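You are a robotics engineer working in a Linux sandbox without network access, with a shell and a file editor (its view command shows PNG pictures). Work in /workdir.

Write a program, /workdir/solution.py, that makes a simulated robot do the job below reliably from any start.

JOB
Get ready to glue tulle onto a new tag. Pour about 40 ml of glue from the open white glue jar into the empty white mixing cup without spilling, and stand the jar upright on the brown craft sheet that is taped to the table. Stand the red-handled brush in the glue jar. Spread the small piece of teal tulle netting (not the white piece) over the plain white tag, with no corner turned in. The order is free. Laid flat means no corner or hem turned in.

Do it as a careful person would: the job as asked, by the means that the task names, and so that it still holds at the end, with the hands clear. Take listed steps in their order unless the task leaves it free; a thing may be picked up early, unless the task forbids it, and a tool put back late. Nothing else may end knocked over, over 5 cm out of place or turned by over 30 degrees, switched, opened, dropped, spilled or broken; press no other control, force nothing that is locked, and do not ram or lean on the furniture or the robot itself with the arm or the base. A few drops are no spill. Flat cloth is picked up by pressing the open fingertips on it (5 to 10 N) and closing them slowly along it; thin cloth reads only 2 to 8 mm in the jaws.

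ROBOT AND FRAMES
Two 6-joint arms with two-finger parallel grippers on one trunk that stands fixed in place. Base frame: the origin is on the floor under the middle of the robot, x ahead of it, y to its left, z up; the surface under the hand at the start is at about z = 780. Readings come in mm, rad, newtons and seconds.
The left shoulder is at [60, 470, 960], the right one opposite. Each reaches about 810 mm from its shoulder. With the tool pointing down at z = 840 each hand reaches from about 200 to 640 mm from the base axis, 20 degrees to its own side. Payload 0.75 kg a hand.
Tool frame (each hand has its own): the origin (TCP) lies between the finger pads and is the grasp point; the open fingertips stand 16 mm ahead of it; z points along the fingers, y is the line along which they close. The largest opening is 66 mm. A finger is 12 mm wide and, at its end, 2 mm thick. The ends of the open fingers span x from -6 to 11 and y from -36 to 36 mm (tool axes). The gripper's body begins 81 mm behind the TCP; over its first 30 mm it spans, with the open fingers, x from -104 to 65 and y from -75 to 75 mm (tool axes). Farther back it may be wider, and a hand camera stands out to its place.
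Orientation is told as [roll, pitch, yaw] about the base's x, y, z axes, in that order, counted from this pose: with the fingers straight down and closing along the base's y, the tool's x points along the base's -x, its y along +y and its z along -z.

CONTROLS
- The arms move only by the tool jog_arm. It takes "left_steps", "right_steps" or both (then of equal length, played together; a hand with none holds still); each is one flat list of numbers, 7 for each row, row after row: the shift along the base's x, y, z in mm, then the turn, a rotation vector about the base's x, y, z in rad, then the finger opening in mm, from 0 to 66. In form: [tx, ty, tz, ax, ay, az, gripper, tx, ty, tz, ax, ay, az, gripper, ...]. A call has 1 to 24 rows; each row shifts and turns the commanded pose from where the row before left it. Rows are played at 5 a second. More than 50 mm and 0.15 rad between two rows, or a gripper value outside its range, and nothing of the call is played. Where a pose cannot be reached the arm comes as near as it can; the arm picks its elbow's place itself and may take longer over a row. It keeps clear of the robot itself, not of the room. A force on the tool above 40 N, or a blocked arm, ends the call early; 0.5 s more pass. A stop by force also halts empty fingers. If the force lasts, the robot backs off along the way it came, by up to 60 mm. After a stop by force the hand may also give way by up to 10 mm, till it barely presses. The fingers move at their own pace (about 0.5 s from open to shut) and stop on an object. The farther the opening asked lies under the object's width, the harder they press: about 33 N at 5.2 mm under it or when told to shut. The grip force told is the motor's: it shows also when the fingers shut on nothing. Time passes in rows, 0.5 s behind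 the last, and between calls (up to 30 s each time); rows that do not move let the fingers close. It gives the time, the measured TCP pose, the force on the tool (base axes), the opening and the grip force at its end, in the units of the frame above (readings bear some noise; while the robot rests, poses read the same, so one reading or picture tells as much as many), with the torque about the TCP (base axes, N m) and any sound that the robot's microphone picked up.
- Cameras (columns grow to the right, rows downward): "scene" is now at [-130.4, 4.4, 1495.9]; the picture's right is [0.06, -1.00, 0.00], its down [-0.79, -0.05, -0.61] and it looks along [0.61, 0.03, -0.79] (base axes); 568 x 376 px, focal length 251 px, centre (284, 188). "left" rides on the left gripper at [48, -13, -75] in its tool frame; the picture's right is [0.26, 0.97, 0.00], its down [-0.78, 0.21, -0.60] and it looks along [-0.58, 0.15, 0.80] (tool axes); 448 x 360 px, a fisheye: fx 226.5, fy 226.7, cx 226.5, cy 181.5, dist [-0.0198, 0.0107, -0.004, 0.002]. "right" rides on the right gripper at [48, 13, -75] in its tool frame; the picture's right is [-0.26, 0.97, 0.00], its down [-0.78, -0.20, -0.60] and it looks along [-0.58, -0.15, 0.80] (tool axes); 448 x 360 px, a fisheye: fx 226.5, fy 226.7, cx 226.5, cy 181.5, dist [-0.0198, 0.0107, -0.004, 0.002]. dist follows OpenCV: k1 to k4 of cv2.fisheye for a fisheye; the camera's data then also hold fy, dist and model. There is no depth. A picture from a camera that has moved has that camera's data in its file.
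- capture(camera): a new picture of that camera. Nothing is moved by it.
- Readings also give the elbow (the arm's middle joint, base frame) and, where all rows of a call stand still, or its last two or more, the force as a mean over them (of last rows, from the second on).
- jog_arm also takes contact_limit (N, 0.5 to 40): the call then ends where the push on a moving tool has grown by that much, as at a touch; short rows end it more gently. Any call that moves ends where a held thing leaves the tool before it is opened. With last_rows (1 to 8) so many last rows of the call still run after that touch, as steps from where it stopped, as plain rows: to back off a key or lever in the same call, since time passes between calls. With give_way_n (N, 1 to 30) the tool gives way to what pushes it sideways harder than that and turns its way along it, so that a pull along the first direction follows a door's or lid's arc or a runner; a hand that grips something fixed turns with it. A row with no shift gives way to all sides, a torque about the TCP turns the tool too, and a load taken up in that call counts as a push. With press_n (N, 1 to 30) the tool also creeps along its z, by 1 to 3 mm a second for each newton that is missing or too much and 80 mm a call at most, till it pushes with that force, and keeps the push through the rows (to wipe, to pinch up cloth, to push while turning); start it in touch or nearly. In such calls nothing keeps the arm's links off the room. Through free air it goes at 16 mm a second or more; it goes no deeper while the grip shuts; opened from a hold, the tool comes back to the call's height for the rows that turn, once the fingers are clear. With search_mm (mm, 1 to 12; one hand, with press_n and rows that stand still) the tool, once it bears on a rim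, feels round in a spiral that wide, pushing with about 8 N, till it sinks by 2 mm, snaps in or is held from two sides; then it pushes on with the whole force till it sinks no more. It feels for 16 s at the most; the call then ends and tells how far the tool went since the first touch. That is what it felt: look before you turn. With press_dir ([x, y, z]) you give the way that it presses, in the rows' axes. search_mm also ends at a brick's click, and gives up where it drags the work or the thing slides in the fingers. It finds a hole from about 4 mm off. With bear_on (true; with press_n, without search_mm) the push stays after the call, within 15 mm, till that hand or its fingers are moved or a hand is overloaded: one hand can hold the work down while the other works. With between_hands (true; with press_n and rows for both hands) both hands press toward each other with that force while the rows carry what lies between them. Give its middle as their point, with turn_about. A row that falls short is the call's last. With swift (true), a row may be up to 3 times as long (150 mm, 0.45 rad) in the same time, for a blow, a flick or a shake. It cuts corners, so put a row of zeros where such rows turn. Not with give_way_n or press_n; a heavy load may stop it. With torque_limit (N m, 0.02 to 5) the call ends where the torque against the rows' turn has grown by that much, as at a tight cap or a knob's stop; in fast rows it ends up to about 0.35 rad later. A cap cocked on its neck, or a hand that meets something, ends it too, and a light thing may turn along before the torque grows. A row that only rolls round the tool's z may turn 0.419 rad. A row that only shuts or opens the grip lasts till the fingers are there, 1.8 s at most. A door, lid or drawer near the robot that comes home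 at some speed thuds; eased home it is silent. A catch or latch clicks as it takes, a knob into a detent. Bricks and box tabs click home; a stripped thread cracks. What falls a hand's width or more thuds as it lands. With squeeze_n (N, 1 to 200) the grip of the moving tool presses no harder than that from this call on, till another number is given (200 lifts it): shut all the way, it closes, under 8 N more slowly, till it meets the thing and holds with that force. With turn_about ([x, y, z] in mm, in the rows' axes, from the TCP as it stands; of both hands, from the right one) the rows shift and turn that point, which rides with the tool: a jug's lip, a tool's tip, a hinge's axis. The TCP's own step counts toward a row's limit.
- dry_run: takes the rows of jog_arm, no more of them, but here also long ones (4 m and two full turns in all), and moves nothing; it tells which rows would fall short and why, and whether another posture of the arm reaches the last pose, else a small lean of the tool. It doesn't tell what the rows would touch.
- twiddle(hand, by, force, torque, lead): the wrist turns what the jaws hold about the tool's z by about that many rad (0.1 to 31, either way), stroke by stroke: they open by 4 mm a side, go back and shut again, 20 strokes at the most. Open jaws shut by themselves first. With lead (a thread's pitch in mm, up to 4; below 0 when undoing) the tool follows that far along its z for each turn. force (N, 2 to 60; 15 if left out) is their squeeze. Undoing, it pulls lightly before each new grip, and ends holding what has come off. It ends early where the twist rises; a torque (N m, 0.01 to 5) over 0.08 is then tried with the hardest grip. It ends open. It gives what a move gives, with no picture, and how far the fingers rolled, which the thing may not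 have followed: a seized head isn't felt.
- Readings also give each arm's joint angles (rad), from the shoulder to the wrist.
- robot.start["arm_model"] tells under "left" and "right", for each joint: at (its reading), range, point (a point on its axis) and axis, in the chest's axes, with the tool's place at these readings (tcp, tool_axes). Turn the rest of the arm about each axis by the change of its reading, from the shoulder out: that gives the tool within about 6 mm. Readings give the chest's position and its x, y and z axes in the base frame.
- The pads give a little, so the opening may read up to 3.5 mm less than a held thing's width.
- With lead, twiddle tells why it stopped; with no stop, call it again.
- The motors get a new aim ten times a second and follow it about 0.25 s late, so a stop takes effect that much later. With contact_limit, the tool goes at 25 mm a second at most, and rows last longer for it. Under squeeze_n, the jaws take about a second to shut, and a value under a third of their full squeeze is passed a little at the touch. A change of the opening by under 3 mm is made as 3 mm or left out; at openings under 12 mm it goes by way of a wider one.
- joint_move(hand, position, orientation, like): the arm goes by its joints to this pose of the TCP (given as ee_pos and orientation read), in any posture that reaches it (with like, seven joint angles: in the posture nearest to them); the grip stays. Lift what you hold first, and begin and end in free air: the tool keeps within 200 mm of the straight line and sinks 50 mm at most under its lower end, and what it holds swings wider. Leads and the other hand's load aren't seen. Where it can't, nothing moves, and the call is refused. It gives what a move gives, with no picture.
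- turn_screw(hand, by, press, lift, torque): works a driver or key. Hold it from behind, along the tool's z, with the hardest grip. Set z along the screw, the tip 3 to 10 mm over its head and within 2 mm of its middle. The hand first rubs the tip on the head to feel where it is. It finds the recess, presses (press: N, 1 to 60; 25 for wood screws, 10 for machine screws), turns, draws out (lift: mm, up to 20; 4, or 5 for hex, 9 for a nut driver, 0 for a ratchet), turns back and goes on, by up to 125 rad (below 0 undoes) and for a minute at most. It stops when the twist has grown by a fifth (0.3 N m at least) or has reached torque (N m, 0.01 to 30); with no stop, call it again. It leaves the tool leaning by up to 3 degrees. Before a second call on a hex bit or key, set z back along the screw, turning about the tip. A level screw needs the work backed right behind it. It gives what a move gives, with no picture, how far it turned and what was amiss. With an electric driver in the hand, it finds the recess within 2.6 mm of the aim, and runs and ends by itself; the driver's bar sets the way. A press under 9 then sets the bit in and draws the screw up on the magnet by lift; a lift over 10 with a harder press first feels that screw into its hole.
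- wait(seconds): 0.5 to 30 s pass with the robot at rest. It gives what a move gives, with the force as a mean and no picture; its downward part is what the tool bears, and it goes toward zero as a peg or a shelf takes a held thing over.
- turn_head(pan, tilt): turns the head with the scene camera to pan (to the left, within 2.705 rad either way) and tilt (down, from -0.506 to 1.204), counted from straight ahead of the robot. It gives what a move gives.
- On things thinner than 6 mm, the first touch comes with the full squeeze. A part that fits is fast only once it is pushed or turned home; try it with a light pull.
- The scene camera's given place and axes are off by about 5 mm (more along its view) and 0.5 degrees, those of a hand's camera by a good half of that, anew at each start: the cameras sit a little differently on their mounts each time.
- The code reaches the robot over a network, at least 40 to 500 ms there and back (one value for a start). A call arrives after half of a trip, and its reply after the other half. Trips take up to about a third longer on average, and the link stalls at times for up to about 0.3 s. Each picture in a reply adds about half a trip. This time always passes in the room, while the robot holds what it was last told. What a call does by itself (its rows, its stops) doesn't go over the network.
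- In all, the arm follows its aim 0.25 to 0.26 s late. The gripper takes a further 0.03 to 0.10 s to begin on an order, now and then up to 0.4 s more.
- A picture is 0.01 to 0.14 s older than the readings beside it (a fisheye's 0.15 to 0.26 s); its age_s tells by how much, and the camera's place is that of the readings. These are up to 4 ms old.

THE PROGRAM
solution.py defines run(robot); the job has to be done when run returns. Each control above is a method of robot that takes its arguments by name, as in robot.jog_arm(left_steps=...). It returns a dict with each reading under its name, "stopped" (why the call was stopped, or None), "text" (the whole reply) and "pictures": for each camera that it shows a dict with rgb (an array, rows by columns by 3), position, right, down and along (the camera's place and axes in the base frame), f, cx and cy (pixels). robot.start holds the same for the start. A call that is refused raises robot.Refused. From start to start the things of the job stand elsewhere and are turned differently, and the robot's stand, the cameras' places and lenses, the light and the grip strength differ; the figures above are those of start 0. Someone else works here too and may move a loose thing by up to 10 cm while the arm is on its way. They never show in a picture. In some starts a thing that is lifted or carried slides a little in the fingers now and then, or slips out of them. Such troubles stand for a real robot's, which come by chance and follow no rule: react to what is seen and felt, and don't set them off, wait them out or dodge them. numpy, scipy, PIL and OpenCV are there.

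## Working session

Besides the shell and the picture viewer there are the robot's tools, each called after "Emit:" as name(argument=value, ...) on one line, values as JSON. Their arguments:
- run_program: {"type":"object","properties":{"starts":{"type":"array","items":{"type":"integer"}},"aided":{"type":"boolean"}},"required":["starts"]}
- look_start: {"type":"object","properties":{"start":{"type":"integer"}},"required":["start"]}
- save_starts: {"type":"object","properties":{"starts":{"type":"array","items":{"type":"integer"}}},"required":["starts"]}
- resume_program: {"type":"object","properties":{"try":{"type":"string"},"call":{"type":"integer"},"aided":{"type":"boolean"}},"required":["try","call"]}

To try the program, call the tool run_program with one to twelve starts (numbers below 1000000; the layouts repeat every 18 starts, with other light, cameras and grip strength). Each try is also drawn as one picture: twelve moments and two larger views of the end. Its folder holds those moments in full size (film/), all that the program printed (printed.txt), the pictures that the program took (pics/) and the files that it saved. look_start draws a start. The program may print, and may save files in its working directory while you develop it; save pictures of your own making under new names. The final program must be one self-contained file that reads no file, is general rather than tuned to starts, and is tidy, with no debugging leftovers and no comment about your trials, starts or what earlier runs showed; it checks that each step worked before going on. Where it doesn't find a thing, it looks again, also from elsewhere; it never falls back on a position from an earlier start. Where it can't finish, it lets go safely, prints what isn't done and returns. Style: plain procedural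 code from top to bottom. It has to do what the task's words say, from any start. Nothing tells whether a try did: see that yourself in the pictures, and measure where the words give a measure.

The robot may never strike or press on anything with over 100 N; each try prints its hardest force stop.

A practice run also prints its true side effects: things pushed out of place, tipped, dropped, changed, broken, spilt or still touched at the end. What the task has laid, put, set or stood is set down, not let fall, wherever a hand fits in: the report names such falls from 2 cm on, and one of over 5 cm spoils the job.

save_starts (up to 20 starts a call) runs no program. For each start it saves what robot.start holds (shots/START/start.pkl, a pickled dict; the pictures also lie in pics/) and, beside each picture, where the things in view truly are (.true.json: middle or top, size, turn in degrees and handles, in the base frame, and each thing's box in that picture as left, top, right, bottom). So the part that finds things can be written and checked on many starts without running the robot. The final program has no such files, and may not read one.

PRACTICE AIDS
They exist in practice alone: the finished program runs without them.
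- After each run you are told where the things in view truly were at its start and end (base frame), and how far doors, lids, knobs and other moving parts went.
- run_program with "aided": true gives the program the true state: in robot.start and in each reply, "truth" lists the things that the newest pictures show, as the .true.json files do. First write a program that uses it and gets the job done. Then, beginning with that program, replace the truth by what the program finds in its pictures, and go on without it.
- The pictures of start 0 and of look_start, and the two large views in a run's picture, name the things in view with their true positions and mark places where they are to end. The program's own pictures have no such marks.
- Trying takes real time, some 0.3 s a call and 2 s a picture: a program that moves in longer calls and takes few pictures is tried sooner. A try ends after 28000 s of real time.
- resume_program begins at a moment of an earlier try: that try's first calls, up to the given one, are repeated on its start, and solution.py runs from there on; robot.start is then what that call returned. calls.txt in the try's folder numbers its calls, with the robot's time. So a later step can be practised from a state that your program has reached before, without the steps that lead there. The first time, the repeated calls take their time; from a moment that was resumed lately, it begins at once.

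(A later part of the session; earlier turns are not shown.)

```bash
cd /workdir && cat src/00_head.py src/10_arm.py
```

```text
"""Pour 40 ml of glue, stand the jar on the craft sheet with the brush in it, spread the tulle on the tag."""
from itertools import product

import cv2
import numpy as np
from scipy.ndimage import gaussian_filter1d, maximum_filter1d, uniform_filter
from scipy.optimize import least_squares
from scipy.spatial.transform import Rotation

TABLE = 780.0
JAR_HEIGHT, CRUST_RADIUS, MOUTH_RADIUS = 85.0, 24.0, 22.5
CUP_HEIGHT, CUP_RADIUS = 51.0, 39.0
CUP_DEPTH, CUP_FLOOR, CUP_FLARE = 49.0, 27.0, 0.22
UP = np.array([0.0, 0.0, 1.0])
STATE = {}


class Unfinished(Exception):
    """A step that went wrong; its text says how."""


# ---------------------------------------------------------------- arm geometry

SHOULDER = {'left': np.array([60.0, 470.0, 960.0]), 'right': np.array([60.0, -470.0, 960.0])}
JOINT_SIGN = {'left': np.array([-1, 1, 1, -1, 1, -1]), 'right': np.ones(6)}
UPPER_ARM, FOREARM, HAND = 305.9, 300.0, 199.8
ELBOW_OFFSET = np.arctan2(60.0, 300.0)
JOINT_LOW = np.array([-3.054, -1.815, 0.035, -3.054, -1.833, -3.054])
JOINT_HIGH = np.array([3.054, 1.222, 3.107, 3.054, 2.199, 3.054])
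JOINT_LAG = np.array([0.002, 0.012, 0.007, 0.001, 0.003, 0.003])
FINGERS_DOWN = np.diag([-1.0, 1.0, -1.0])
FINGERTIPS = np.array([4.0, 0.0, 16.0])
HAND_BALLS = np.array([[52, -13, -85, 32], [0, 25, -40, 22], [0, -25, -40, 22], [0, 45, -112, 34], [0, -45, -112, 34],
                       [-70, 0, -112, 38], [35, 0, -135, 35]], float)


def rx(a):
    return np.array([[1, 0, 0], [0, np.cos(a), -np.sin(a)], [0, np.sin(a), np.cos(a)]])


def ry(a):
    return np.array([[np.cos(a), 0, np.sin(a)], [0, 1, 0], [-np.sin(a), 0, np.cos(a)]])


def rz(a):
    return np.array([[np.cos(a), -np.sin(a), 0], [np.sin(a), np.cos(a), 0], [0, 0, 1]])


def turn(vector):
    return Rotation.from_rotvec(vector).as_matrix()


def turn_of(matrix):
    return Rotation.from_matrix(matrix).as_rotvec()


def unit(v):
    return np.asarray(v, float) / np.linalg.norm(v)


def heading(angle):
    return np.array([np.cos(angle), np.sin(angle), 0.0])


def angle_of(direction):
    return np.arctan2(direction[1], direction[0])


def apart(a, b):
    """Level distance between two points."""
    return np.hypot(a[0] - b[0], a[1] - b[1])


def bearing(hand, point):
    """Direction of a point as seen from the shoulder."""
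    return angle_of(point[:2] - SHOULDER[hand][:2])


def attitude(azimuth, lean, roll=0.0):
    """Tool axes with the fingers leaning from the vertical toward an azimuth."""
    return rz(azimuth) @ ry(-lean) @ FINGERS_DOWN @ rz(roll)


def tipped(azimuth, lean):
    """The turn that leans fingers from the vertical toward an azimuth."""
    return turn(heading(azimuth - np.pi / 2) * lean)


def forward(hand, q):
    waist = rz(q[0])
    elbow = SHOULDER[hand] + UPPER_ARM * (waist @ ry(q[1] + ELBOW_OFFSET))[:, 2]
    forearm = waist @ ry(q[1] + q[2] - np.pi / 2)
    axes = forearm @ rx(q[3]) @ ry(q[4]) @ rx(q[5]) @ ry(np.pi / 2)
    return elbow + FOREARM * forearm[:, 0] + HAND * axes[:, 2], axes


def inverse(hand, position, axes, near=0.0):
    """Joint angles for a pose (the wrist posture nearest to `near`), or None out of reach."""
    wrist = position - HAND * axes[:, 2] - SHOULDER[hand]
    span = np.linalg.norm(wrist)
    if not 60 < span < UPPER_ARM + FOREARM - 1:
        return None
    waist = np.arctan2(wrist[1], wrist[0])
    shoulder = (np.arctan2(np.hypot(wrist[0], wrist[1]), wrist[2]) - ELBOW_OFFSET
                - np.arccos((UPPER_ARM ** 2 + span ** 2 - FOREARM ** 2) / (2 * UPPER_ARM * span)))
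    elbow = ELBOW_OFFSET + np.arccos((span ** 2 - UPPER_ARM ** 2 - FOREARM ** 2) / (2 * UPPER_ARM * FOREARM))
    w = (rz(waist) @ ry(shoulder + elbow - np.pi / 2)).T @ axes @ ry(-np.pi / 2)
    postures = [np.array([waist, shoulder, elbow, np.arctan2(s * w[1, 0], -s * w[2, 0]),
                          s * np.arccos(np.clip(w[0, 0], -1, 1)), np.arctan2(s * w[0, 1], s * w[0, 2])])
                for s in (1, -1)]
    return min(postures, key=lambda q: np.abs(q - near).sum())


def in_reach(hand, position, axes, span=590.0):
    """Whether the arm takes a pose with some room to spare."""
    q = inverse(hand, position, axes)
    return (q is not None and np.linalg.norm(position - HAND * axes[:, 2] - SHOULDER[hand]) < span
            and (q > JOINT_LOW + 0.07).all() and (q < JOINT_HIGH - 0.07).all())


def pulled_in(hand, position, axes, span=600.0):
    """The pose, shifted toward the shoulder if the arm is too short for it."""
    wrist = position - HAND * axes[:, 2] - SHOULDER[hand]
    most = np.sqrt(max(span ** 2 - wrist[2] ** 2, 1.0))
    return position - wrist * [1, 1, 0] * max(0.0, 1 - most / np.hypot(wrist[0], wrist[1])), axes


def clearance(position, axes, others=('jar', 'cup')):
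    """The least gap between the hand's bulk and the table or the standing things."""
    middles, radii = position + HAND_BALLS[:, :3] @ axes.T, HAND_BALLS[:, 3]
    gaps = [middles[:, 2] - radii - TABLE + 15]
    for name, radius, height in (('jar', 34.0, JAR_HEIGHT), ('cup', CUP_RADIUS, CUP_HEIGHT)):
        if name in others and name in STATE['seen']:
            aside = np.linalg.norm((middles - STATE['seen'][name]['at'])[:, :2], axis=1) - radius
            gaps.append(np.hypot(np.maximum(aside, 0), np.maximum(middles[:, 2] - TABLE - height, 0)) - radii)
    return np.min(gaps)


def line(start, end, step=24.0, twist=0.09):
    """Poses along the straight way between two poses, without the first."""
    shift, rotation = end[0] - start[0], turn_of(end[1] @ start[1].T)
    count = max(1, int(np.ceil(max(np.linalg.norm(shift) / step, np.linalg.norm(rotation) / twist))))
    return [(start[0] + shift * f, turn(rotation * f) @ start[1]) for f in np.arange(1, count + 1) / count]


# ---------------------------------------------------------------- moving

SAFE_HEIGHT = 945.0
PRESS_DEPTH = 22.0
PARKED = {'left': np.array([300.0, 560.0, 1080.0]), 'right': np.array([300.0, -480.0, 1050.0])}


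def reading(name):
    return np.array(STATE['reply'][name], float)


def pose(hand):
    turned = Rotation.from_euler('xyz', reading(hand + '_orientation')).as_matrix()
    return reading(hand + '_ee_pos'), turned @ FINGERS_DOWN


def opening(hand):
    return float(reading(hand + '_gripper_width'))


def joints(hand):
    measured = np.delete(reading(hand + '_joint angles'), 2) * JOINT_SIGN[hand]
    exact = inverse(hand, *pose(hand), near=measured)
    return measured if exact is None or np.abs(exact - measured).max() > 0.03 else exact


def jog(robot, hand, rows):
    """Play rows of shift and turn with the present grip; returns why they stopped, or None."""
    for first in range(0, len(rows), 24):
        steps = [float(v) for row in rows[first:first + 24] for v in (*row, STATE['grip'][hand])]
        STATE['reply'] = robot.jog_arm(**{hand + '_steps': steps})
        if STATE['reply']['stopped']: note('STOPPED', hand, STATE['reply']['stopped'], opening(hand))  # DEV
        load = STATE['load'].get(hand)
        if load and opening(hand) < load['least']:
            del STATE['load'][hand]
            STATE['seen'][load['name']]['at'][:2] = pose(hand)[0][:2]
            raise Unfinished(f"the {load['name']} slipped out of the fingers")
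        if STATE['reply']['stopped']:
            break
    return STATE['reply']['stopped']


def follow(robot, hand, poses):
    """Go through poses, leading each joint by the lag of its friction. A stopped move is taken up again twice."""
    for _ in range(3):
        q, lag = joints(hand), STATE['lag'][hand]
        last, turning, rows = forward(hand, q + lag), q, []
        for aim in poses:
            q = inverse(hand, *pulled_in(hand, *aim), near=q)
            if q is None:
                raise Unfinished('a pose is out of reach')
            moving = np.abs(q - turning) > 0.002
            lag = np.where(moving, np.sign(q - turning) * JOINT_LAG, lag)
            turning = np.where(moving, q, turning)
            for row_end in line(last, forward(hand, q + lag), 48.0, 0.145):
                rows.append(np.r_[row_end[0] - last[0], turn_of(row_end[1] @ last[1].T)])
                last = row_end
        STATE['lag'][hand] = lag
        if not jog(robot, hand, rows):
            return
        STATE['lag'][hand], now = np.zeros(6), pose(hand)
        nearest = int(np.argmin([len(line(now, aim, 2.0, 0.01)) for aim in poses]))
        poses = line(now, poses[nearest], 10.0, 0.05) + poses[nearest + 1:]
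    raise Unfinished(f"the {hand} arm was stopped: {STATE['reply']['stopped']}")


def move(robot, hand, position, axes, step=20.0, within=None):
    """Go straight to a pose; with `within` (mm), correct until the readings are that near."""
    follow(robot, hand, line(pose(hand), (position, axes), step))
    for _ in range(4 if within else 0):
        now = pose(hand)
        if np.linalg.norm(now[0] - position) < within and np.linalg.norm(turn_of(now[1] @ axes.T)) < 0.02:
            break
        follow(robot, hand, line(now, (position, axes)))


def glide(robot, hand, corners, step):
    """Go from where the hand is through some poses, easing in and out."""
    fine = [p for a, b in zip([pose(hand)] + corners, corners) for p in line(a, b, step / 8, step / 2100)]
    times = np.linspace(0, 1, 3 + int(len(fine) / 8 * 1.4))[1:]
    follow(robot, hand, [fine[int(round(t * t * (3 - 2 * t) * (len(fine) - 1)))] for t in times])


def travel(robot, hand, position, axes, step=36.0, floor=SAFE_HEIGHT):
    """Rise over everything on the table, swing the joints round to a pose and sink to it."""
    def raised(place, tool):
        return pulled_in(hand, np.r_[place[:2], max(place[2], floor)], tool, 590.0)

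    first, last = inverse(hand, *raised(*pose(hand)), near=joints(hand)), inverse(hand, *raised(position, axes))
    if first is None or last is None:
        raise Unfinished('a pose is out of reach')
    swing = np.linspace(first, last, 2 + int(np.abs(last - first).max() / 0.15))
    glide(robot, hand, [raised(*forward(hand, q)) for q in swing] + [(position, axes)], step)


def work_fingers(robot, hand, widths, press=None):
    """Take the fingers through these openings, one in each row; with `press` (N) the hand bears down meanwhile."""
    STATE['grip'][hand] = float(widths[-1])
    steps = {hand + '_steps': [float(v) for width in widths for v in (0, 0, 0, 0, 0, 0, width)]}
    STATE['reply'] = robot.jog_arm(**steps, **(dict(press_n=press, press_dir=[0, 0, -1]) if press else {}))
    if STATE['reply']['stopped']: note('STOPPED fingers', STATE['reply']['stopped'])  # DEV
    if press and not STATE['reply']['stopped']:
        (position, axes), q = pose(hand), joints(hand)
        STATE['lag'][hand] = inverse(hand, *pulled_in(hand, position - PRESS_DEPTH * UP, axes), near=q) - q


def touch_down(robot, hand, position, axes, press):
    """Sink slowly to a pose in which something touches, and on till the hand bears down with `press` N.

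    Each stage of the way starts from the readings, and so makes up for what friction took from the one before.
    """
    for stage in position + np.outer((12, 5, 0), UP):
        if pose(hand)[0][2] > stage[2] + 1:
            follow(robot, hand, line(pose(hand), (stage, axes), 3.0) + [(stage, axes)])
    note('  sunk', pose(hand)[0] - position, reading(hand + '_contact_force'))  # DEV
    work_fingers(robot, hand, [STATE['grip'][hand]] * 10, press)
    note('  pressed', pose(hand)[0] - position, reading(hand + '_contact_force'))  # DEV


def ease_off(robot, hand):
    """Take back most of the push that a press has left."""
    jog(robot, hand, [np.r_[0, 0, PRESS_DEPTH / 4, 0, 0, 0]] * 3)
    STATE['lag'][hand] = STATE['lag'][hand] / 4


def hold(hand, name, least):
    """Note what the fingers have shut on, and where; from now on an opening under `least` means that it is lost."""
    if opening(hand) < least:
        raise Unfinished(f'the fingers missed the {name}')
    STATE['load'][hand] = dict(name=name, least=least, taken=pose(hand))


def release(robot, hand, widths):
    STATE['load'].pop(hand, None)
    work_fingers(robot, hand, widths)


def rise(robot, hand, height=60.0):
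    move(robot, hand, pose(hand)[0] + height * UP, pose(hand)[1], step=8)


def park(robot, hand):
    if np.linalg.norm(pose(hand)[0] - PARKED[hand]) > 40:
        STATE['grip'][hand] = 66.0
        travel(robot, hand, PARKED[hand], attitude(0, 0), floor=1000.0)
```

```bash
cd /workdir && cat src/50_tulle.py src/90_run.py src/dev.py
```

```text
# ---------------------------------------------------------------- the tulle

PINCH_OPENING, CLOTH_WIDTH = 18.0, 0.35
HOVER, DRAG_HEIGHT = 105.0, 25.0
PINCH_TO_MIDDLE, PINCH_TO_SWIVEL = 29.0, 45.0
TULLE_AREA, HEM_TO_MIDDLE = 5200.0, 37.0
PINCH_DEPTHS, PINCH_TILTS = (7.2, 7.6, 8.2, 9.0, 10.0), np.radians([0.0, 2.5, -2.0, 4.0, 0.0])


def tips_at(point, axes):
    """The TCP that puts the lowest corner of the fingertips on a point."""
    return point - axes @ FINGERTIPS + UP * 5 * abs(axes[2, 0])


def lean_of(axes):
    return np.degrees(np.arccos(min(1.0, -axes[2, 2])))


def leaned_out(hand, point, axes):
    """Tool axes, leaned outward no more than the fingertips need to reach a point, and that lean in degrees."""
    for lean in range(45):
        leaned = tipped(bearing(hand, point), np.radians(lean)) @ axes
        if in_reach(hand, tips_at(point, leaned), leaned):
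            return leaned, lean
    return leaned, np.inf


def pinch_axes(outward, hem):
    """The most upright tool axes that close across a hem with both fingertips on the table; None out of reach."""
    for lean, way in product(np.radians(np.arange(0, 41, 2)), (1, -1)):
        axes = attitude(angle_of(outward) + way * np.pi / 2, lean)
        low = tips_at(hem, axes)
        if in_reach('left', low, axes, 585) and in_reach('left', low - HOVER * axes[:, 2], axes, 598):
            return axes
    return None


def drag_path(hem, outward, axes, middle, facing):
    """Cost and poses for drawing the pinched cloth low over the table till it lies on `middle`, its hem `facing` ahead.

    The hand turns as the trailing cloth does, so that the cloth is neither twisted nor pushed.
    """
    end = np.r_[(middle + PINCH_TO_MIDDLE * facing)[:2], hem[2]]
    shares = np.linspace(0, 1, 4 + int(apart(hem, end) / 7))[:, None]
    bend = end - 0.4 * apart(hem, end) * facing
    points = (1 - shares) ** 2 * hem + 2 * shares * (1 - shares) * bend + shares ** 2 * end
    yaws, pushed = [angle_of(outward)], 0.0
    for step in np.diff(points, axis=0):
        ahead, aside, _ = rz(-yaws[-1]) @ step
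        pushed += max(0.0, -ahead)
        yaws.append(yaws[-1] + aside / PINCH_TO_SWIVEL)
    forced = angle_of(rz(-yaws[-1]) @ facing)
    poses, leans = [], []
    for point, yaw in zip(points, yaws + forced * shares[:, 0] ** 2):
        raised = point + UP * min(DRAG_HEIGHT, 16 + 0.3 * apart(point, end))
        leaned, lean = leaned_out('left', raised, rz(yaw - yaws[0]) @ axes)
        poses.append((tips_at(raised, leaned), leaned))
        leans.append(lean)
    gap = min(clearance(position - 8 * UP, leaned) for position, leaned in poses)
    turned = np.degrees(np.abs(np.diff(yaws)).sum())
    return 2 * pushed + np.degrees(abs(forced)) + 0.4 * turned + 0.5 * max(leans) + 5 * max(0, 15 - gap), poses


def plan_drag(tulle, tag):
    """Cost, side to pinch, tool axes and final facing of the easiest drag onto the tag, by a hem on the hand's side."""
    plans = [(np.inf, None, None, None)]
    for outward, hem in tulle['sides']:
        axes = pinch_axes(outward, hem)
        if axes is not None:
            cramped = max(0, 12 - clearance(tips_at(hem, axes), axes))
            awkward = 5 * cramped + 0.5 * lean_of(axes) + 50 * (1 - outward[1])
            for quarter, slant in product(range(4), (0, -15, 15)):
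                facing = heading(tag['angle'] + np.radians(90 * quarter + slant))
                cost = drag_path(hem, outward, axes, tag['at'], facing)[0] + awkward + 0.6 * abs(slant)
                plans.append((cost, (outward, hem), axes, facing))
    return min(plans, key=lambda plan: plan[0])


def plan_slide(tulle, tag, brush):
    """The shift that brings the tulle well into the left hand's reach, or as near as the tag and the brush allow."""
    outline = np.linspace(TAG_OUTLINE[:-1], TAG_OUTLINE[1:], 15).reshape(-1, 2)
    obstacles = [(tag['at'] + outline @ rz(tag['angle']).T[:2], 21.0),
                 (brush['at'] + np.outer(np.linspace(-70, 120, 20), brush['along']), 9.0)]
    square = np.array([outward for outward, _ in tulle['sides']]).T

    def gaps(shift):
        return np.array([((points - tulle['at'] - shift) @ square).max(1).min() - HEM_TO_MIDDLE - margin
                         for points, margin in obstacles])

    def effort(shift):
        return max(apart(tulle['at'] + shift, SHOULDER['left']), 615) + 0.2 * np.linalg.norm(shift)

    shifts = [np.zeros(3)]
    for angle in np.radians(np.arange(75, 181, 15)):
        for length in range(20, 240, 5):
            if (gaps(length * heading(angle)) < np.minimum(gaps(0), 0)).any():
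                break
            shifts.append(length * heading(angle))
    return min(shifts, key=effort)


def slide_tulle(robot, shift):
    """Slide the tulle over the table under the shut fingertips of the right hand."""
    move(robot, 'left', *pulled_in('left', pose('left')[0] + [0, 200, 60], pose('left')[1]))
    start = locate(robot, 'tulle', 'right')['at']
    axes, _ = leaned_out('right', start + shift + 50 * UP, attitude(bearing('right', start + shift), 0))
    move(robot, 'right', tips_at(start, axes) - HOVER * axes[:, 2], axes)
    found = notice('tulle', look(robot, 'right'), start, 40)
    if found:
        STATE['grip']['right'] = 0.0
        low = tips_at(np.r_[found['at'][:2], TABLE + 1] + 12 * unit(shift), axes)
        move(robot, 'right', low + 22 * UP, axes, within=3)
        touch_down(robot, 'right', low, axes, 2)
        count = int(np.linalg.norm(shift) / 7)
        jog(robot, 'right', [np.r_[shift / count, 0, 0, 0]] * count)
        rise(robot, 'right')
        note('  slid', shift, tuls())  # DEV
        found['at'] = found['at'] + shift
    park(robot, 'right')


def teal_round(picture, hem, outward, half):
    """How teal the table is round a hem, in cells of 0.5 mm: columns run outward, rows along the hem."""
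    shades = against_table(picture, hem)
    clear = cv2.erode((shades[..., GREY] > -1.0).astype(np.uint8), disc(3)) > 0
    points = grid(hem, half, 0.5, outward, np.cross(UP, outward))
    return smooth(sample(picture, points, np.where(clear, shades[..., TEAL], np.nan)), 2)


def hem_middle(picture, hem, outward):
    """The middle of the tulle's side that runs through `hem`, by how far the teal reaches either way."""
    strip = teal_round(picture, hem, outward, 55)[:, 84:104]
    level = np.median(np.r_[strip[60:160][np.isfinite(strip[60:160])], 0.03])
    votes = np.nan_to_num(np.clip(strip / max(level, 0.01), 0, 1) - 0.5).mean(1)
    shifts = np.arange(-20, 20.5, 0.5)
    scores = np.convolve(votes, np.ones(141), 'valid') - 0.1 * np.abs(shifts)
    note('  hem middle', shifts[scores.argmax()])  # DEV
    return hem + shifts[scores.argmax()] * np.cross(UP, outward)


def hem_offset(picture, hem, outward):
    """How far outward of `hem` the tulle's side runs in a picture from just above it."""
    flat = teal_round(picture, hem, outward, 28)
    flat = np.minimum(flat, np.median(np.r_[flat[:, :45][np.isfinite(flat[:, :45])], 0.0]))
    counts, sums = np.isfinite(flat).sum(0), np.nansum(flat, 0)
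    means = np.convolve(sums, np.ones(24), 'valid') / np.maximum(np.convolve(counts, np.ones(24), 'valid'), 1)
    steps = means[2:64] - means[26:88]
    note('  hem offset', steps.argmax() * 0.5 - 15.25, steps.max())  # DEV
    return steps.argmax() * 0.5 - 15.25 if steps.max() > 0.012 else None


def hover_over_hem(robot, tulle, side, axes):
    """Look at the chosen hem from above it; returns its outward direction, its middle and the tool axes for it."""
    STATE['grip']['left'] = PINCH_OPENING
    travel(robot, 'left', tips_at(side[1], axes) - HOVER * axes[:, 2], axes, floor=900.0)
    nearer = notice('tulle', look(robot, 'left'), tulle['at'], 40)
    if nearer and apart(nearer['at'], tulle['at']) > 25:
        raise Unfinished('the tulle was no longer in its place')
    outward, hem = max(nearer['sides'], key=lambda other: other[0] @ side[0]) if nearer else side
    better = pinch_axes(outward, hem)
    if better is not None and better[:, 1] @ axes[:, 1] > 0.9:
        axes = better
    return outward, np.r_[hem[:2], TABLE + 1], axes


def pinch_hem(robot, outward, hem, axes):
    """Pinch up a hem with one finger on the cloth and one beside it; returns where the hand found the hem.

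    A shallow pinch in the hem's middle creases the cloth least, so the fingers are set down anew until they stand so.
    After a miss the next pinch is a little deeper, and tilted, since the fingertips may not be as level as they read.
    """
    variant = STATE['misses'] % len(PINCH_DEPTHS)
    axes = turn(np.cross(UP, outward) * PINCH_TILTS[variant]) @ axes
    straddle = tips_at(outward * (PINCH_OPENING / 2 - PINCH_DEPTHS[variant]), axes)
    correction = np.zeros(3)
    for leeway in np.arange(1.0, 3.6, 0.25):
        move(robot, 'left', hem + straddle + correction + 22 * UP, axes, step=15, within=2)
        picture = look(robot, 'left')
        offset = hem_offset(picture, hem, outward)
        if offset is None:
            raise Unfinished('the tulle was no longer in its place')
        aimed, hem = hem, hem_middle(picture, hem + offset * outward, outward)
        if apart(hem, aimed) > 5 * leeway:
            continue
        touch_down(robot, 'left', hem + straddle + correction, axes, 2)
        hem[2] = (pose('left')[0] - straddle)[2]
        hem = hem + (hem_offset(look(robot, 'left'), hem, outward) or 0.0) * outward
        miss = (pose('left')[0] - straddle - hem) @ outward
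        note('  down', miss, hem[2], tuls())  # DEV
        if -leeway < miss < leeway + 0.5:
            break
        correction = correction - 0.4 * miss * outward
        rise(robot, 'left', 90)
    else:
        raise Unfinished("the fingers couldn't be set on the tulle's hem")
    work_fingers(robot, 'left', [PINCH_OPENING] * 3 + [14, 14, 10, 10, 6, 6, 0, 0, 0], 3)
    note('PINCH', opening('left'), PINCH_DEPTHS[variant] - miss, 'lean', lean_of(axes), tuls())  # DEV
    STATE['misses'] += opening('left') < CLOTH_WIDTH
    hold('left', 'tulle', CLOTH_WIDTH)
    return hem


def lies_over(tulle, tag):
    along, across = rz(-tag['angle'])[:2] @ (tulle['at'] - tag['at'])
    note('OVER', along, across, tulle['area'] / TULLE_AREA, tuls(), true_offset())  # DEV
    return abs(along) < 28 and abs(across) < 15


def check_tulle(robot):
    """See that the tulle lies open over the tag; glare may hide part of it from one side, so look from up to three."""
    STATE['grip']['left'] = 66.0
    place, placed, area = STATE['seen']['tag']['at'], False, 0.0
    for azimuth in (None, np.radians(110), np.radians(40)):
        picture = look_at(robot, 'left', place, 185, azimuth)
        tag, tulle = (notice(name, picture, place, 40) for name in ('tag', 'tulle'))
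        placed = placed or bool(tag and tulle and lies_over(tulle, tag))
        area = max(area, tulle['area'] if tulle else 0.0)
        if placed and area > 0.8 * TULLE_AREA:
            return
    if not placed:
        raise Unfinished("the tulle doesn't lie over the tag")
    print("Not done: the tulle lies on the tag, but doesn't look fully open.")


def drag_tulle(robot, tulle, tag):
    """Pinch the tulle by a hem, draw it onto the tag and let go just above the tag."""
    cost, side, axes, facing = plan_drag(tulle, tag)
    awkward = side is None or lean_of(axes) > 19 or cost > 70
    if awkward and (shift := plan_slide(tulle, tag, STATE['seen'].get('brush') or locate_brush(robot, 'left'))).any():
        slide_tulle(robot, shift)
        tulle = locate(robot, 'tulle', azimuth=np.radians(-80))
        cost, side, axes, facing = plan_drag(tulle, tag)
    if side is None:
        raise Unfinished('the tulle is out of reach')
    note('plan', cost, side[0], lean_of(axes), facing, tulle['area'], tuls())  # DEV
    outward, hem, axes = hover_over_hem(robot, tulle, side, axes)
    sight_error = tulle['at'] - (pinch_hem(robot, outward, hem, axes) - HEM_TO_MIDDLE * outward)
    note('  sight error', sight_error)  # DEV
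    aim = tag['at'] - np.clip(0.8 * sight_error, -15, 15)
    _, poses = drag_path(pose('left')[0] - tips_at(np.zeros(3), axes), outward, axes, aim, facing)
    move(robot, 'left', *poses[0], step=6)
    note('  lifted', pose('left')[0] - poses[0][0], tuls())  # DEV
    for first in range(1, len(poses), 10):
        follow(robot, 'left', poses[first:first + 10])
    position, axes = poses[-1]
    move(robot, 'left', position - 8 * UP + 2 * facing, axes, step=3, within=2)
    note('  laid', tuls(), reading('left_contact_force'))  # DEV
    release(robot, 'left', [6, 12, 18, 24, 24])
    move(robot, 'left', pose('left')[0] + 50 * UP, axes, step=6)
    STATE['seen']['tulle']['at'] = tag['at'].copy()


def spread_tulle(robot):
    STATE['grip']['left'] = 66.0
    tag = locate(robot, 'tag', distance=190)
    tulle = locate(robot, 'tulle', azimuth=np.radians(-80))
    if not lies_over(tulle, tag):
        drag_tulle(robot, tulle, tag)
    check_tulle(robot)


# ---------------------------------------------------------------- the job

def let_go(robot):
    """Put back whatever the hands still hold and draw them clear of the things."""
    for hand in ('right', 'left'):
        load = STATE['load'].get(hand)
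        if load and load['name'] == 'jar':
            set_jar_down(robot, STATE['seen']['jar']['at'], load['taken'][1])
        elif load and load['name'] == 'brush':
            lay_brush_down(robot, hand, *load['taken'])
        elif pose(hand)[0][2] < 900:
            release(robot, hand, [min(opening(hand) + 12, 66)] * 3)
            rise(robot, hand)
        if hand == 'right':
            park(robot, hand)


def clear_hands(robot):
    park(robot, 'left')


def carry_out(robot, step, attempts, text):
    """Do a step of the job. Where it goes wrong, let go and begin it again with a new look at the things."""
    if SKIP(step): return  # DEV
    for _ in range(attempts):
        try:
            let_go(robot)
            step(robot)
            return
        except (Unfinished, robot.Refused, ValueError) as trouble:
            reason = trouble
            note('TROUBLE', repr(reason))  # DEV
    print(f'Not done: {text} ({reason}).')


def run(robot):
    STATE.clear()
    STATE.update(reply=robot.start, grip=dict(left=66.0, right=66.0), lag=dict(left=np.zeros(6), right=np.zeros(6)),
                 load={}, mount={}, seen={}, misses=0, glue=0.0)
    carry_out(robot, survey, 2, 'look over the table')
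    carry_out(robot, spread_tulle, 7, 'spread the tulle over the tag')
    carry_out(robot, pour_and_set_down, 8, 'pour the glue and stand the jar on the sheet')
    carry_out(robot, stand_brush, 5, 'stand the brush in the jar')
    carry_out(robot, clear_hands, 3, 'take the hands away')

import pickle, sys
LOG = []
np.set_printoptions(precision=1, suppress=True, linewidth=250)
D = np.radians
OUT = open('dev.txt', 'w'); TRUE = {}
def fmt(v):
    if isinstance(v, (float, np.floating)): return f'{v:.2f}' if abs(v) < 3 else f'{v:.1f}'
    if isinstance(v, np.ndarray): return '[' + ' '.join(fmt(float(x)) for x in v.ravel()) + ']'
    if isinstance(v, (tuple, list)): return '(' + ', '.join(fmt(x) for x in v) + ')'
    return str(v)
def absorb(things):
    for t in things or []:
        if t['name'] == 'tulle piece' and max(np.ptp(np.array(t['own_corners'])[:, :2], axis=0)) > 112 and t['centre'][0] > 560: continue
        if 'centre' in t or t['name'] == 'craft sheet': TRUE[t['name']] = t
def note(*a):
    print(f"{STATE['reply']['t']:.0f}s#{len(LOG) - 1}", *[fmt(v) for v in a], file=OUT, flush=True)
plain_look, plain_run = look, run
def look(robot, camera, tries=3):
    class Tap:
        def capture(s, camera): s.r = robot.capture(camera=camera); return s.r
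    tap = Tap(); pic = plain_look(tap, camera, tries); f = sys._getframe(1); names = []
    while f and len(names) < 3: names.append(f.f_code.co_name); f = f.f_back
    LOG.append(dict(tag='<'.join(names), camera=camera, pic={k: v for k, v in pic.items() if k != 'shades'}, reply={k: v for k, v in STATE['reply'].items() if k not in ('pictures', 'text', 'arm_model')}, truth=tap.r.get('truth'), state={k: STATE.get(k) for k in ('mouth', 'rim', 'tilt')}))
    absorb(tap.r.get('truth')); STATE['absorbed'] = STATE['reply']['t']
    return pic
def truth(name):
    if STATE['reply']['t'] != STATE.get('absorbed'): absorb(STATE['reply'].get('truth'))
    return TRUE.get(name)
NAMES = {'jar': 'glue jar', 'cup': 'mixing cup', 'tag': 'white chipboard tag', 'tulle': 'tulle piece', 'brush': 'glue brush', 'bare spot': 'craft sheet'}
def compare(name, found):
    t = truth(NAMES[name])
    return '' if not t or not found else 'err' + fmt((found['at'] - (t.get('centre') or t['top']))[:2])
def tuls():
    t = truth('tulle piece'); return t and f"T{fmt(np.array(t['centre']))} cz {[int(c[2]) - 780 for c in t['own_corners']]} top {t['top_z'] - 780} open {t['lies_open']}"
def true_offset():
    t, g = truth('tulle piece'), truth('white chipboard tag')
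    return t and g and 'off' + fmt(rz(-D(g['yaw'] + 90))[:2] @ (np.array(t['centre']) - g['centre']))
def true_jar():
    t = truth('glue jar'); return t and f"J{fmt(np.array(t['centre']))} tilt {t['tilt']}"
def true_brush():
    t = truth('glue brush'); return t and f"B{fmt(np.array(t['centre']))} tilt {t['tilt']} z {t['foot_top_z']}"
def true_miss():
    b, j = truth('glue brush'), truth('glue jar')
    if not b or not j: return ''
    a = bearing('left', np.array(j['centre'])) - D(30); tilt = D(min(b['tilt'], 180 - b['tilt'])); c = np.array(b['centre'])
    return 'miss' + fmt((rz(-a) @ (c - j['centre']))[:2] - [(c[2] - 865) * np.tan(tilt), 0])
def SKIP(step): return False
def run(robot):
    absorb(robot.start.get('truth'))
    try:
        plain_run(robot)
    except Exception as e:
        import traceback; traceback.print_exc(file=OUT); print('EXC', repr(e))
    finally:
        OUT.flush(); pickle.dump(LOG, open('log.pkl', 'wb'))
```

```bash
cd /workdir && cat runs/040_start1025/dev.txt | cut -c1-260; cat runs/040_start1025/printed.txt | head; ls runs/040_start1025
```

```text
19s#5   survey jar [507.0 219.8 876.4] (0.76, 0.77) err[-4.0 18.8]
19s#5   survey cup [326.7 217.7 849.7] (0.53, 0.61) err[-3.3 18.7]
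19s#5   survey tag [480.0 92.2 799.0] (0.37, 0.55) err[-8.0 23.2]
19s#5   survey tulle [492.5 -25.7 782.0] (1.05) err[2.49 25.3]
19s#5   survey brush [317.1 -30.6 788.6] (1.00) err[-20.9 24.4]
27s#6   notice tag ([486.8 82.1 779.3], 0.72) err[-1.17 13.1]
30s#7   notice tulle ([489.3 -35.9 782.0], 1.04) err[-0.69 15.1]
30s#7 OVER 118.0 1.55 0.93 T[490.0 -51.0 783.0] cz [0, 1, 1, 2] top 9.0 open 0.99 off[120.0 -0.09]
30s#7 plan 19.3 [-0.14 0.99 0.00] 30.0 [-0.01 1.00 0.00] 4830.0 T[490.0 -51.0 783.0] cz [0, 1, 1, 2] top 9.0 open 0.99
34s#8   notice tulle ([498.5 -39.4 782.0], 1.04) err[8.5 11.6]
37s#9   hem offset -5.2 0.03
37s#9   hem middle 2.50
38s#10   hem offset -1.75 0.03
38s#10   hem middle 1.50
42s#10   sunk [-0.35 -0.80 2.50] [13.9 -24.3 7.4]
45s#10   pressed [-0.35 -0.90 2.50] [10.8 -19.3 9.3]
45s#11   hem offset 2.25 0.03
45s#11   down -3.1 783.5 T[490.0 -51.0 782.0] cz [0, 1, 1, 4] top 10.0 open 1.0
51s#12   hem offset 6.2 0.03
51s#12   hem middle 5.0
55s#13   hem offset -0.75 0.03
55s#13   hem middle -1.00
60s#13   sunk [0.23 1.57 1.40] [-16.4 25.1 5.5]
62s#13   pressed [2.13 -1.03 1.40] [-4.6 5.9 7.7]
62s#14   hem offset -10.2 0.04
62s#14   down 10.2 784.9 T[486.0 -45.0 783.0] cz [0, 1, 1, 3] top 10.0 open 0.99
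70s#15   hem offset 11.2 0.03
70s#15   hem middle 1.50
72s#16   hem offset -0.25 0.03
72s#16   hem middle -0.50
77s#16   sunk [0.21 -0.20 0.40] [-15.2 24.7 4.7]
80s#16   pressed [1.51 -2.40 -0.20] [-6.9 9.7 7.6]
80s#17   hem offset -4.2 0.03
80s#17   down -1.16 784.7 T[487.0 -47.0 783.0] cz [0, 1, 1, 4] top 10.0 open 1.0
84s#17 PINCH 0.00 8.4 lean 34.0 T[487.0 -48.0 783.0] cz [1, 1, 1, 3] top 10.0 open 0.99
84s#17 TROUBLE Unfinished('the fingers missed the tulle')
92s#17 STOPPED left stopped in row 15 (left hand): the force on the tool passed its limit at 40 N (the readings are from after the stop); the commanded pose is now the measured one 66.0
93s#18   notice tag ([492.5 72.4 779.5], 0.61) err[-0.53 11.4]
96s#19   notice tulle ([486.1 -33.1 782.0], 1.04) err[-0.88 14.9]
96s#19 OVER 105.5 -7.1 0.91 T[487.0 -48.0 783.0] cz [0, 1, 1, 3] top 10.0 open 0.99 off[109.0 -6.0]
96s#19 plan 24.5 [-0.16 0.99 0.00] 28.0 [-0.01 1.00 0.00] 4752.0 T[487.0 -48.0 783.0] cz [0, 1, 1, 3] top 10.0 open 0.99
101s#20   notice tulle ([497.5 -37.0 782.0], 1.04) err[10.5 11.0]
106s#21   hem offset -4.8 0.04
106s#21   hem middle 4.0
107s#22   hem offset 0.25 0.04
107s#22   hem middle 0.00
111s#22   sunk [0.53 -2.16 4.2] [-9.9 14.1 6.9]
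114s#22   pressed [0.83 -2.66 3.9] [-2.50 1.40 7.0]
114s#23   hem offset -2.25 0.05
114s#23   down -0.51 784.9 T[487.0 -48.0 783.0] cz [0, 1, 1, 3] top 10.0 open 0.99
117s#23 PINCH 0.00 8.1 lean 34.1 T[488.0 -49.0 783.0] cz [1, 0, 1, 4] top 9.0 open 0.99
117s#23 TROUBLE Unfinished('the fingers missed the tulle')
125s#24   notice tag ([494.4 74.9 776.1], 0.75) err[-1.55 12.9]
128s#25   notice tulle ([487.0 -33.8 782.0], 1.04) err[-1.05 15.2]
128s#25 OVER 108.8 -5.3 0.92 T[488.0 -49.0 783.0] cz [1, 1, 1, 3] top 9.0 open 0.99 off[111.1 -6.1]
128s#25 plan 21.5 [-0.12 0.99 0.00] 26.0 [0.02 1.00 0.00] 4795.0 T[488.0 -49.0 783.0] cz [1, 1, 1, 3] top 9.0 open 0.99
133s#26   notice tulle ([495.2 -36.6 782.0], 1.04) err[7.2 12.4]
136s#27   hem offset -4.2 0.03
136s#27   hem middle 1.00
140s#27   sunk [0.95 -0.80 2.95] [-14.1 19.8 5.5]
142s#27   pressed [1.65 -1.60 3.1] [-13.8 20.2 7.2]
142s#28   hem offset -6.8 0.04
142s#28   down 5.0 784.1 T[489.0 -51.0 783.0] cz [1, 1, 1, 3] top 9.0 open 0.97
151s#28 STOPPED left stopped in row 1 (left hand): the force on the tool passed its limit at 40 N (the readings are from after the stop); the commanded pose is now the measured one 17.6
152s#29   hem offset 3.2 0.04
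152s#29   hem middle 3.0
153s#29 STOPPED left stopped in row 4 (left hand): the force on the tool passed its limit at 40 N (the readings are from after the stop); the commanded pose is now the measured one 17.6
155s#29 STOPPED left stopped in row 3 (left hand): the force on the tool passed its limit at 40 N (the readings are from after the stop); the commanded pose is now the measured one 17.6
156s#29   sunk [0.12 1.29 0.30] [0.60 -0.80 -2.10]
159s#29   pressed [2.92 -3.9 -0.30] [-1.20 0.80 8.1]
159s#30   hem offset -7.2 0.03
159s#30   down 1.05 783.8 T[492.0 -57.0 782.0] cz [0, 1, 1, 4] top 10.0 open 1.0
163s#30 PINCH 0.00 7.1 lean 30.1 T[492.0 -57.0 783.0] cz [1, 1, 1, 3] top 9.0 open 1.0
163s#30 TROUBLE Unfinished('the fingers missed the tulle')
170s#31   notice tag ([500.2 66.9 777.8], 0.71) err[-0.81 11.9]
172s#32   notice tulle ([490.4 -41.7 782.0], 1.04) err[-1.64 16.3]
172s#32 OVER 108.8 -7.5 0.92 T[492.0 -58.0 783.0] cz [1, 1, 1, 3] top 10.0 open 1.0 off[113.1 -7.0]
172s#32 plan 21.2 [-0.05 1.00 0.00] 28.0 [0.02 1.00 0.00] 4769.0 T[492.0 -58.0 783.0] cz [1, 1, 1, 3] top 10.0 open 1.0
177s#33   notice tulle ([500.6 -45.8 782.0], 1.04) err[8.6 12.2]
179s#34   hem offset -5.2 0.03
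179s#34   hem middle 3.5
181s#35   hem offset -1.25 0.03
181s#35   hem middle -0.50
186s#35   sunk [-0.16 -0.73 3.6] [0.30 0.60 5.3]
188s#35   pressed [0.64 -1.73 3.0] [-10.0 16.0 8.0]
188s#36   hem offset -9.8 0.03
188s#36   down 8.0 784.0 T[492.0 -58.0 783.0] cz [1, 1, 1, 3] top 10.0 open 1.0
194s#37   hem offset 9.8 0.03
194s#37   hem middle 4.5
196s#38   hem offset -0.25 0.03
196s#38   hem middle -1.00
201s#38   sunk [-0.71 1.86 -1.00] [6.7 -10.2 6.0]
204s#38   pressed [-0.71 1.66 -1.10] [4.9 -8.5 8.3]
204s#39   hem offset 0.25 0.03
204s#39   down -1.76 782.9 T[492.0 -58.0 782.0] cz [0, 1, 1, 4] top 10.0 open 1.0
212s#40   hem offset 2.75 0.03
212s#40   hem middle 0.50
215s#40   sunk [0.95 0.88 9.5] [-8.8 14.3 3.5]
218s#40   pressed [1.85 -1.22 0.40] [-13.1 19.4 8.7]
218s#41   hem offset -3.8 0.03
218s#41   down -0.04 783.3 T[491.0 -57.0 783.0] cz [1, 1, 1, 3] top 10.0 open 1.0
222s#41 PINCH 0.00 9.0 lean 34.2 T[491.0 -56.0 783.0] cz [0, 1, 1, 3] top 9.0 open 0.99
222s#41 TROUBLE Unfinished('the fingers missed the tulle')
230s#42   notice tag ([498.8 71.6 780.3], 0.50) err[-2.25 11.6]
233s#43   notice tulle ([484.6 -45.4 782.0], 1.04) err[0.60 12.6]
233s#43 OVER 117.5 -7.9 0.93 T[484.0 -58.0 783.0] cz [0, 1, 1, 2] top 9.0 open 0.99 off[118.5 -12.9]
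233s#43 plan 15.6 [0.10 1.00 0.00] 24.0 [0.05 1.00 0.00] 4823.0 T[484.0 -58.0 783.0] cz [0, 1, 1, 2] top 9.0 open 0.99
236s#44   notice tulle ([489.6 -48.2 782.0], 1.03) err[5.6 9.8]
239s#45   hem offset -3.8 0.03
239s#45   hem middle -1.00
243s#45   sunk [-0.24 -2.22 0.35] [-15.9 23.0 3.2]
246s#45   pressed [0.16 -3.1 0.15] [-7.5 8.7 6.9]
246s#46   hem offset -1.25 0.03
246s#46   down -1.85 781.1 T[484.0 -59.0 782.0] cz [0, 1, 1, 6] top 10.0 open 1.0
254s#47   hem offset 5.2 0.03
254s#47   hem middle 4.5
255s#48   hem offset -1.25 0.03
255s#48   hem middle -1.00
261s#48   sunk [0.53 2.28 1.80] [-12.3 18.0 5.8]
263s#48   pressed [0.83 1.88 1.60] [-14.9 21.9 7.0]
263s#49   hem offset -10.8 0.06
263s#49   down 13.4 782.7 T[483.0 -55.0 783.0] cz [0, 1, 1, 3] top 9.0 open 1.0
269s#50   hem offset 11.8 0.03
269s#50   hem middle 2.00
271s#51   hem offset 0.25 0.03
271s#51   hem middle 0.50
276s#51   sunk [0.30 -0.83 4.9] [-18.0 28.2 3.0]
278s#51   pressed [0.80 -2.13 -1.10] [-13.0 18.6 6.8]
278s#52   hem offset -0.25 0.02
278s#52   down -6.4 781.6 T[484.0 -55.0 783.0] cz [0, 1, 1, 6] top 11.0 open 1.0
285s#53   hem offset 1.75 0.03
285s#53   hem middle 1.50
289s#53   sunk [1.52 -0.73 0.00] [-17.9 25.4 3.4]
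292s#53   pressed [2.62 -2.23 -0.10] [-4.6 6.7 7.0]
292s#54   hem offset -3.8 0.03
292s#54   down -0.29 781.5 T[483.0 -55.0 782.0] cz [0, 1, 1, 4] top 10.0 open 1.0
300s#54 PINCH 1.50 10.3 lean 28.0 T[486.0 -48.0 786.0] cz [8, 0, 2, 10] top 23.0 open 0.83
300s#54   sight error [1.77 5.2 0.45]
302s#54   lifted [-4.8 5.1 -9.4] T[481.0 -45.0 788.0] cz [20, 1, 2, 26] top 26.0 open 0.91
310s#54   laid T[494.0 66.0 786.0] cz [12, 2, 3, 18] top 18.0 open 0.96 [-11.4 11.4 2.80]
318s#55   notice tag ([496.7 75.2 779.8], 0.56) err[-1.29 12.2]
318s#55   notice tulle ([492.3 78.1 782.0], 1.03) err[-1.75 11.1]
318s#55 OVER -2.63 -4.6 0.93 T[494.0 67.0 785.0] cz [12, 2, 2, 6] top 15.0 open 0.98 off[-3.8 -4.2]
calls.txt
dev.txt
film
film.png
log.pkl
pics
printed.txt
solution.py
```

```bash
cd /workdir && cat tools/pinchstat.py | head -40; grep -H PINCH runs/0[23]*/dev.txt runs/040*/dev.txt | grep lean | awk '{split($1,a,"/"); print a[2], $3, $4, $6}' | awk '$4>=16' | sort -k4 -n | column -c 200
```

```text
import sys, glob, re, pickle, numpy as np
from scipy.spatial.transform import Rotation
rows = []
for d in sorted(sum([glob.glob(f'/workdir/runs/{r}_start*') for r in sys.argv[1:]], [])):
    try: L = pickle.load(open(d + '/log.pkl', 'rb'))
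    except Exception: continue
    lines = open(d + '/dev.txt').read().splitlines()
    for i, l in enumerate(lines):
        if ' PINCH ' not in l: continue
        k = int(re.search(r'#(\d+)', l).group(1)); e = L[k]
        ts = [t for t in e['truth'] or [] if t['name'] == 'tulle piece' and np.ptp(np.array(t['own_corners'])[:, 0]) < 112]
        if not ts: continue
        C = np.array(ts[0]['own_corners'], float); r = e['reply']
        A = Rotation.from_euler('xyz', r['left_orientation']).as_matrix() @ np.diag([-1., 1, -1]); tip = np.array(r['left_ee_pos']) + A @ [4, 0, 16]
        j = np.argmin([np.linalg.norm((C[j] + C[(j + 1) % 4]) / 2 - tip) for j in range(4)])
        a, b = C[j], C[(j + 1) % 4]; u = (b - a)[:2] / np.linalg.norm((b - a)[:2]); m = (a + b) / 2
        along = (tip - m)[:2] @ u; inside = 9 - (tip - m)[:2] @ [u[1], -u[0]]
        skew = np.degrees(np.arcsin(A[:2, 1] @ u)); camside = np.sign(A[:2, 0] @ u)
        nxt = next((x for x in lines[i + 1:] if ' OVER ' in x and 'open' in x), '')
        res = re.search(r'cz (\[.*?\]).*open (\S+)', nxt); w = l.split()
        at = re.search(r'cz (\[.*?\])', l)
        rows.append((float(res.group(2)) if res else 0, f"{d[14:].replace('_start','s'):11s} e{j} al{along:4.0f} in{inside:4.0f}/{w[3]:>4s} sk{skew*camside:3.0f} c{camside:2.0f} w{w[2]} {at.group(1).replace(' ','') if at else ''} -> {res.group(1).replace(' ','') if res else ''} {res.group(2) if res else ''}"))
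for _, r in sorted(rows): print(r)bash: column: command not found
```

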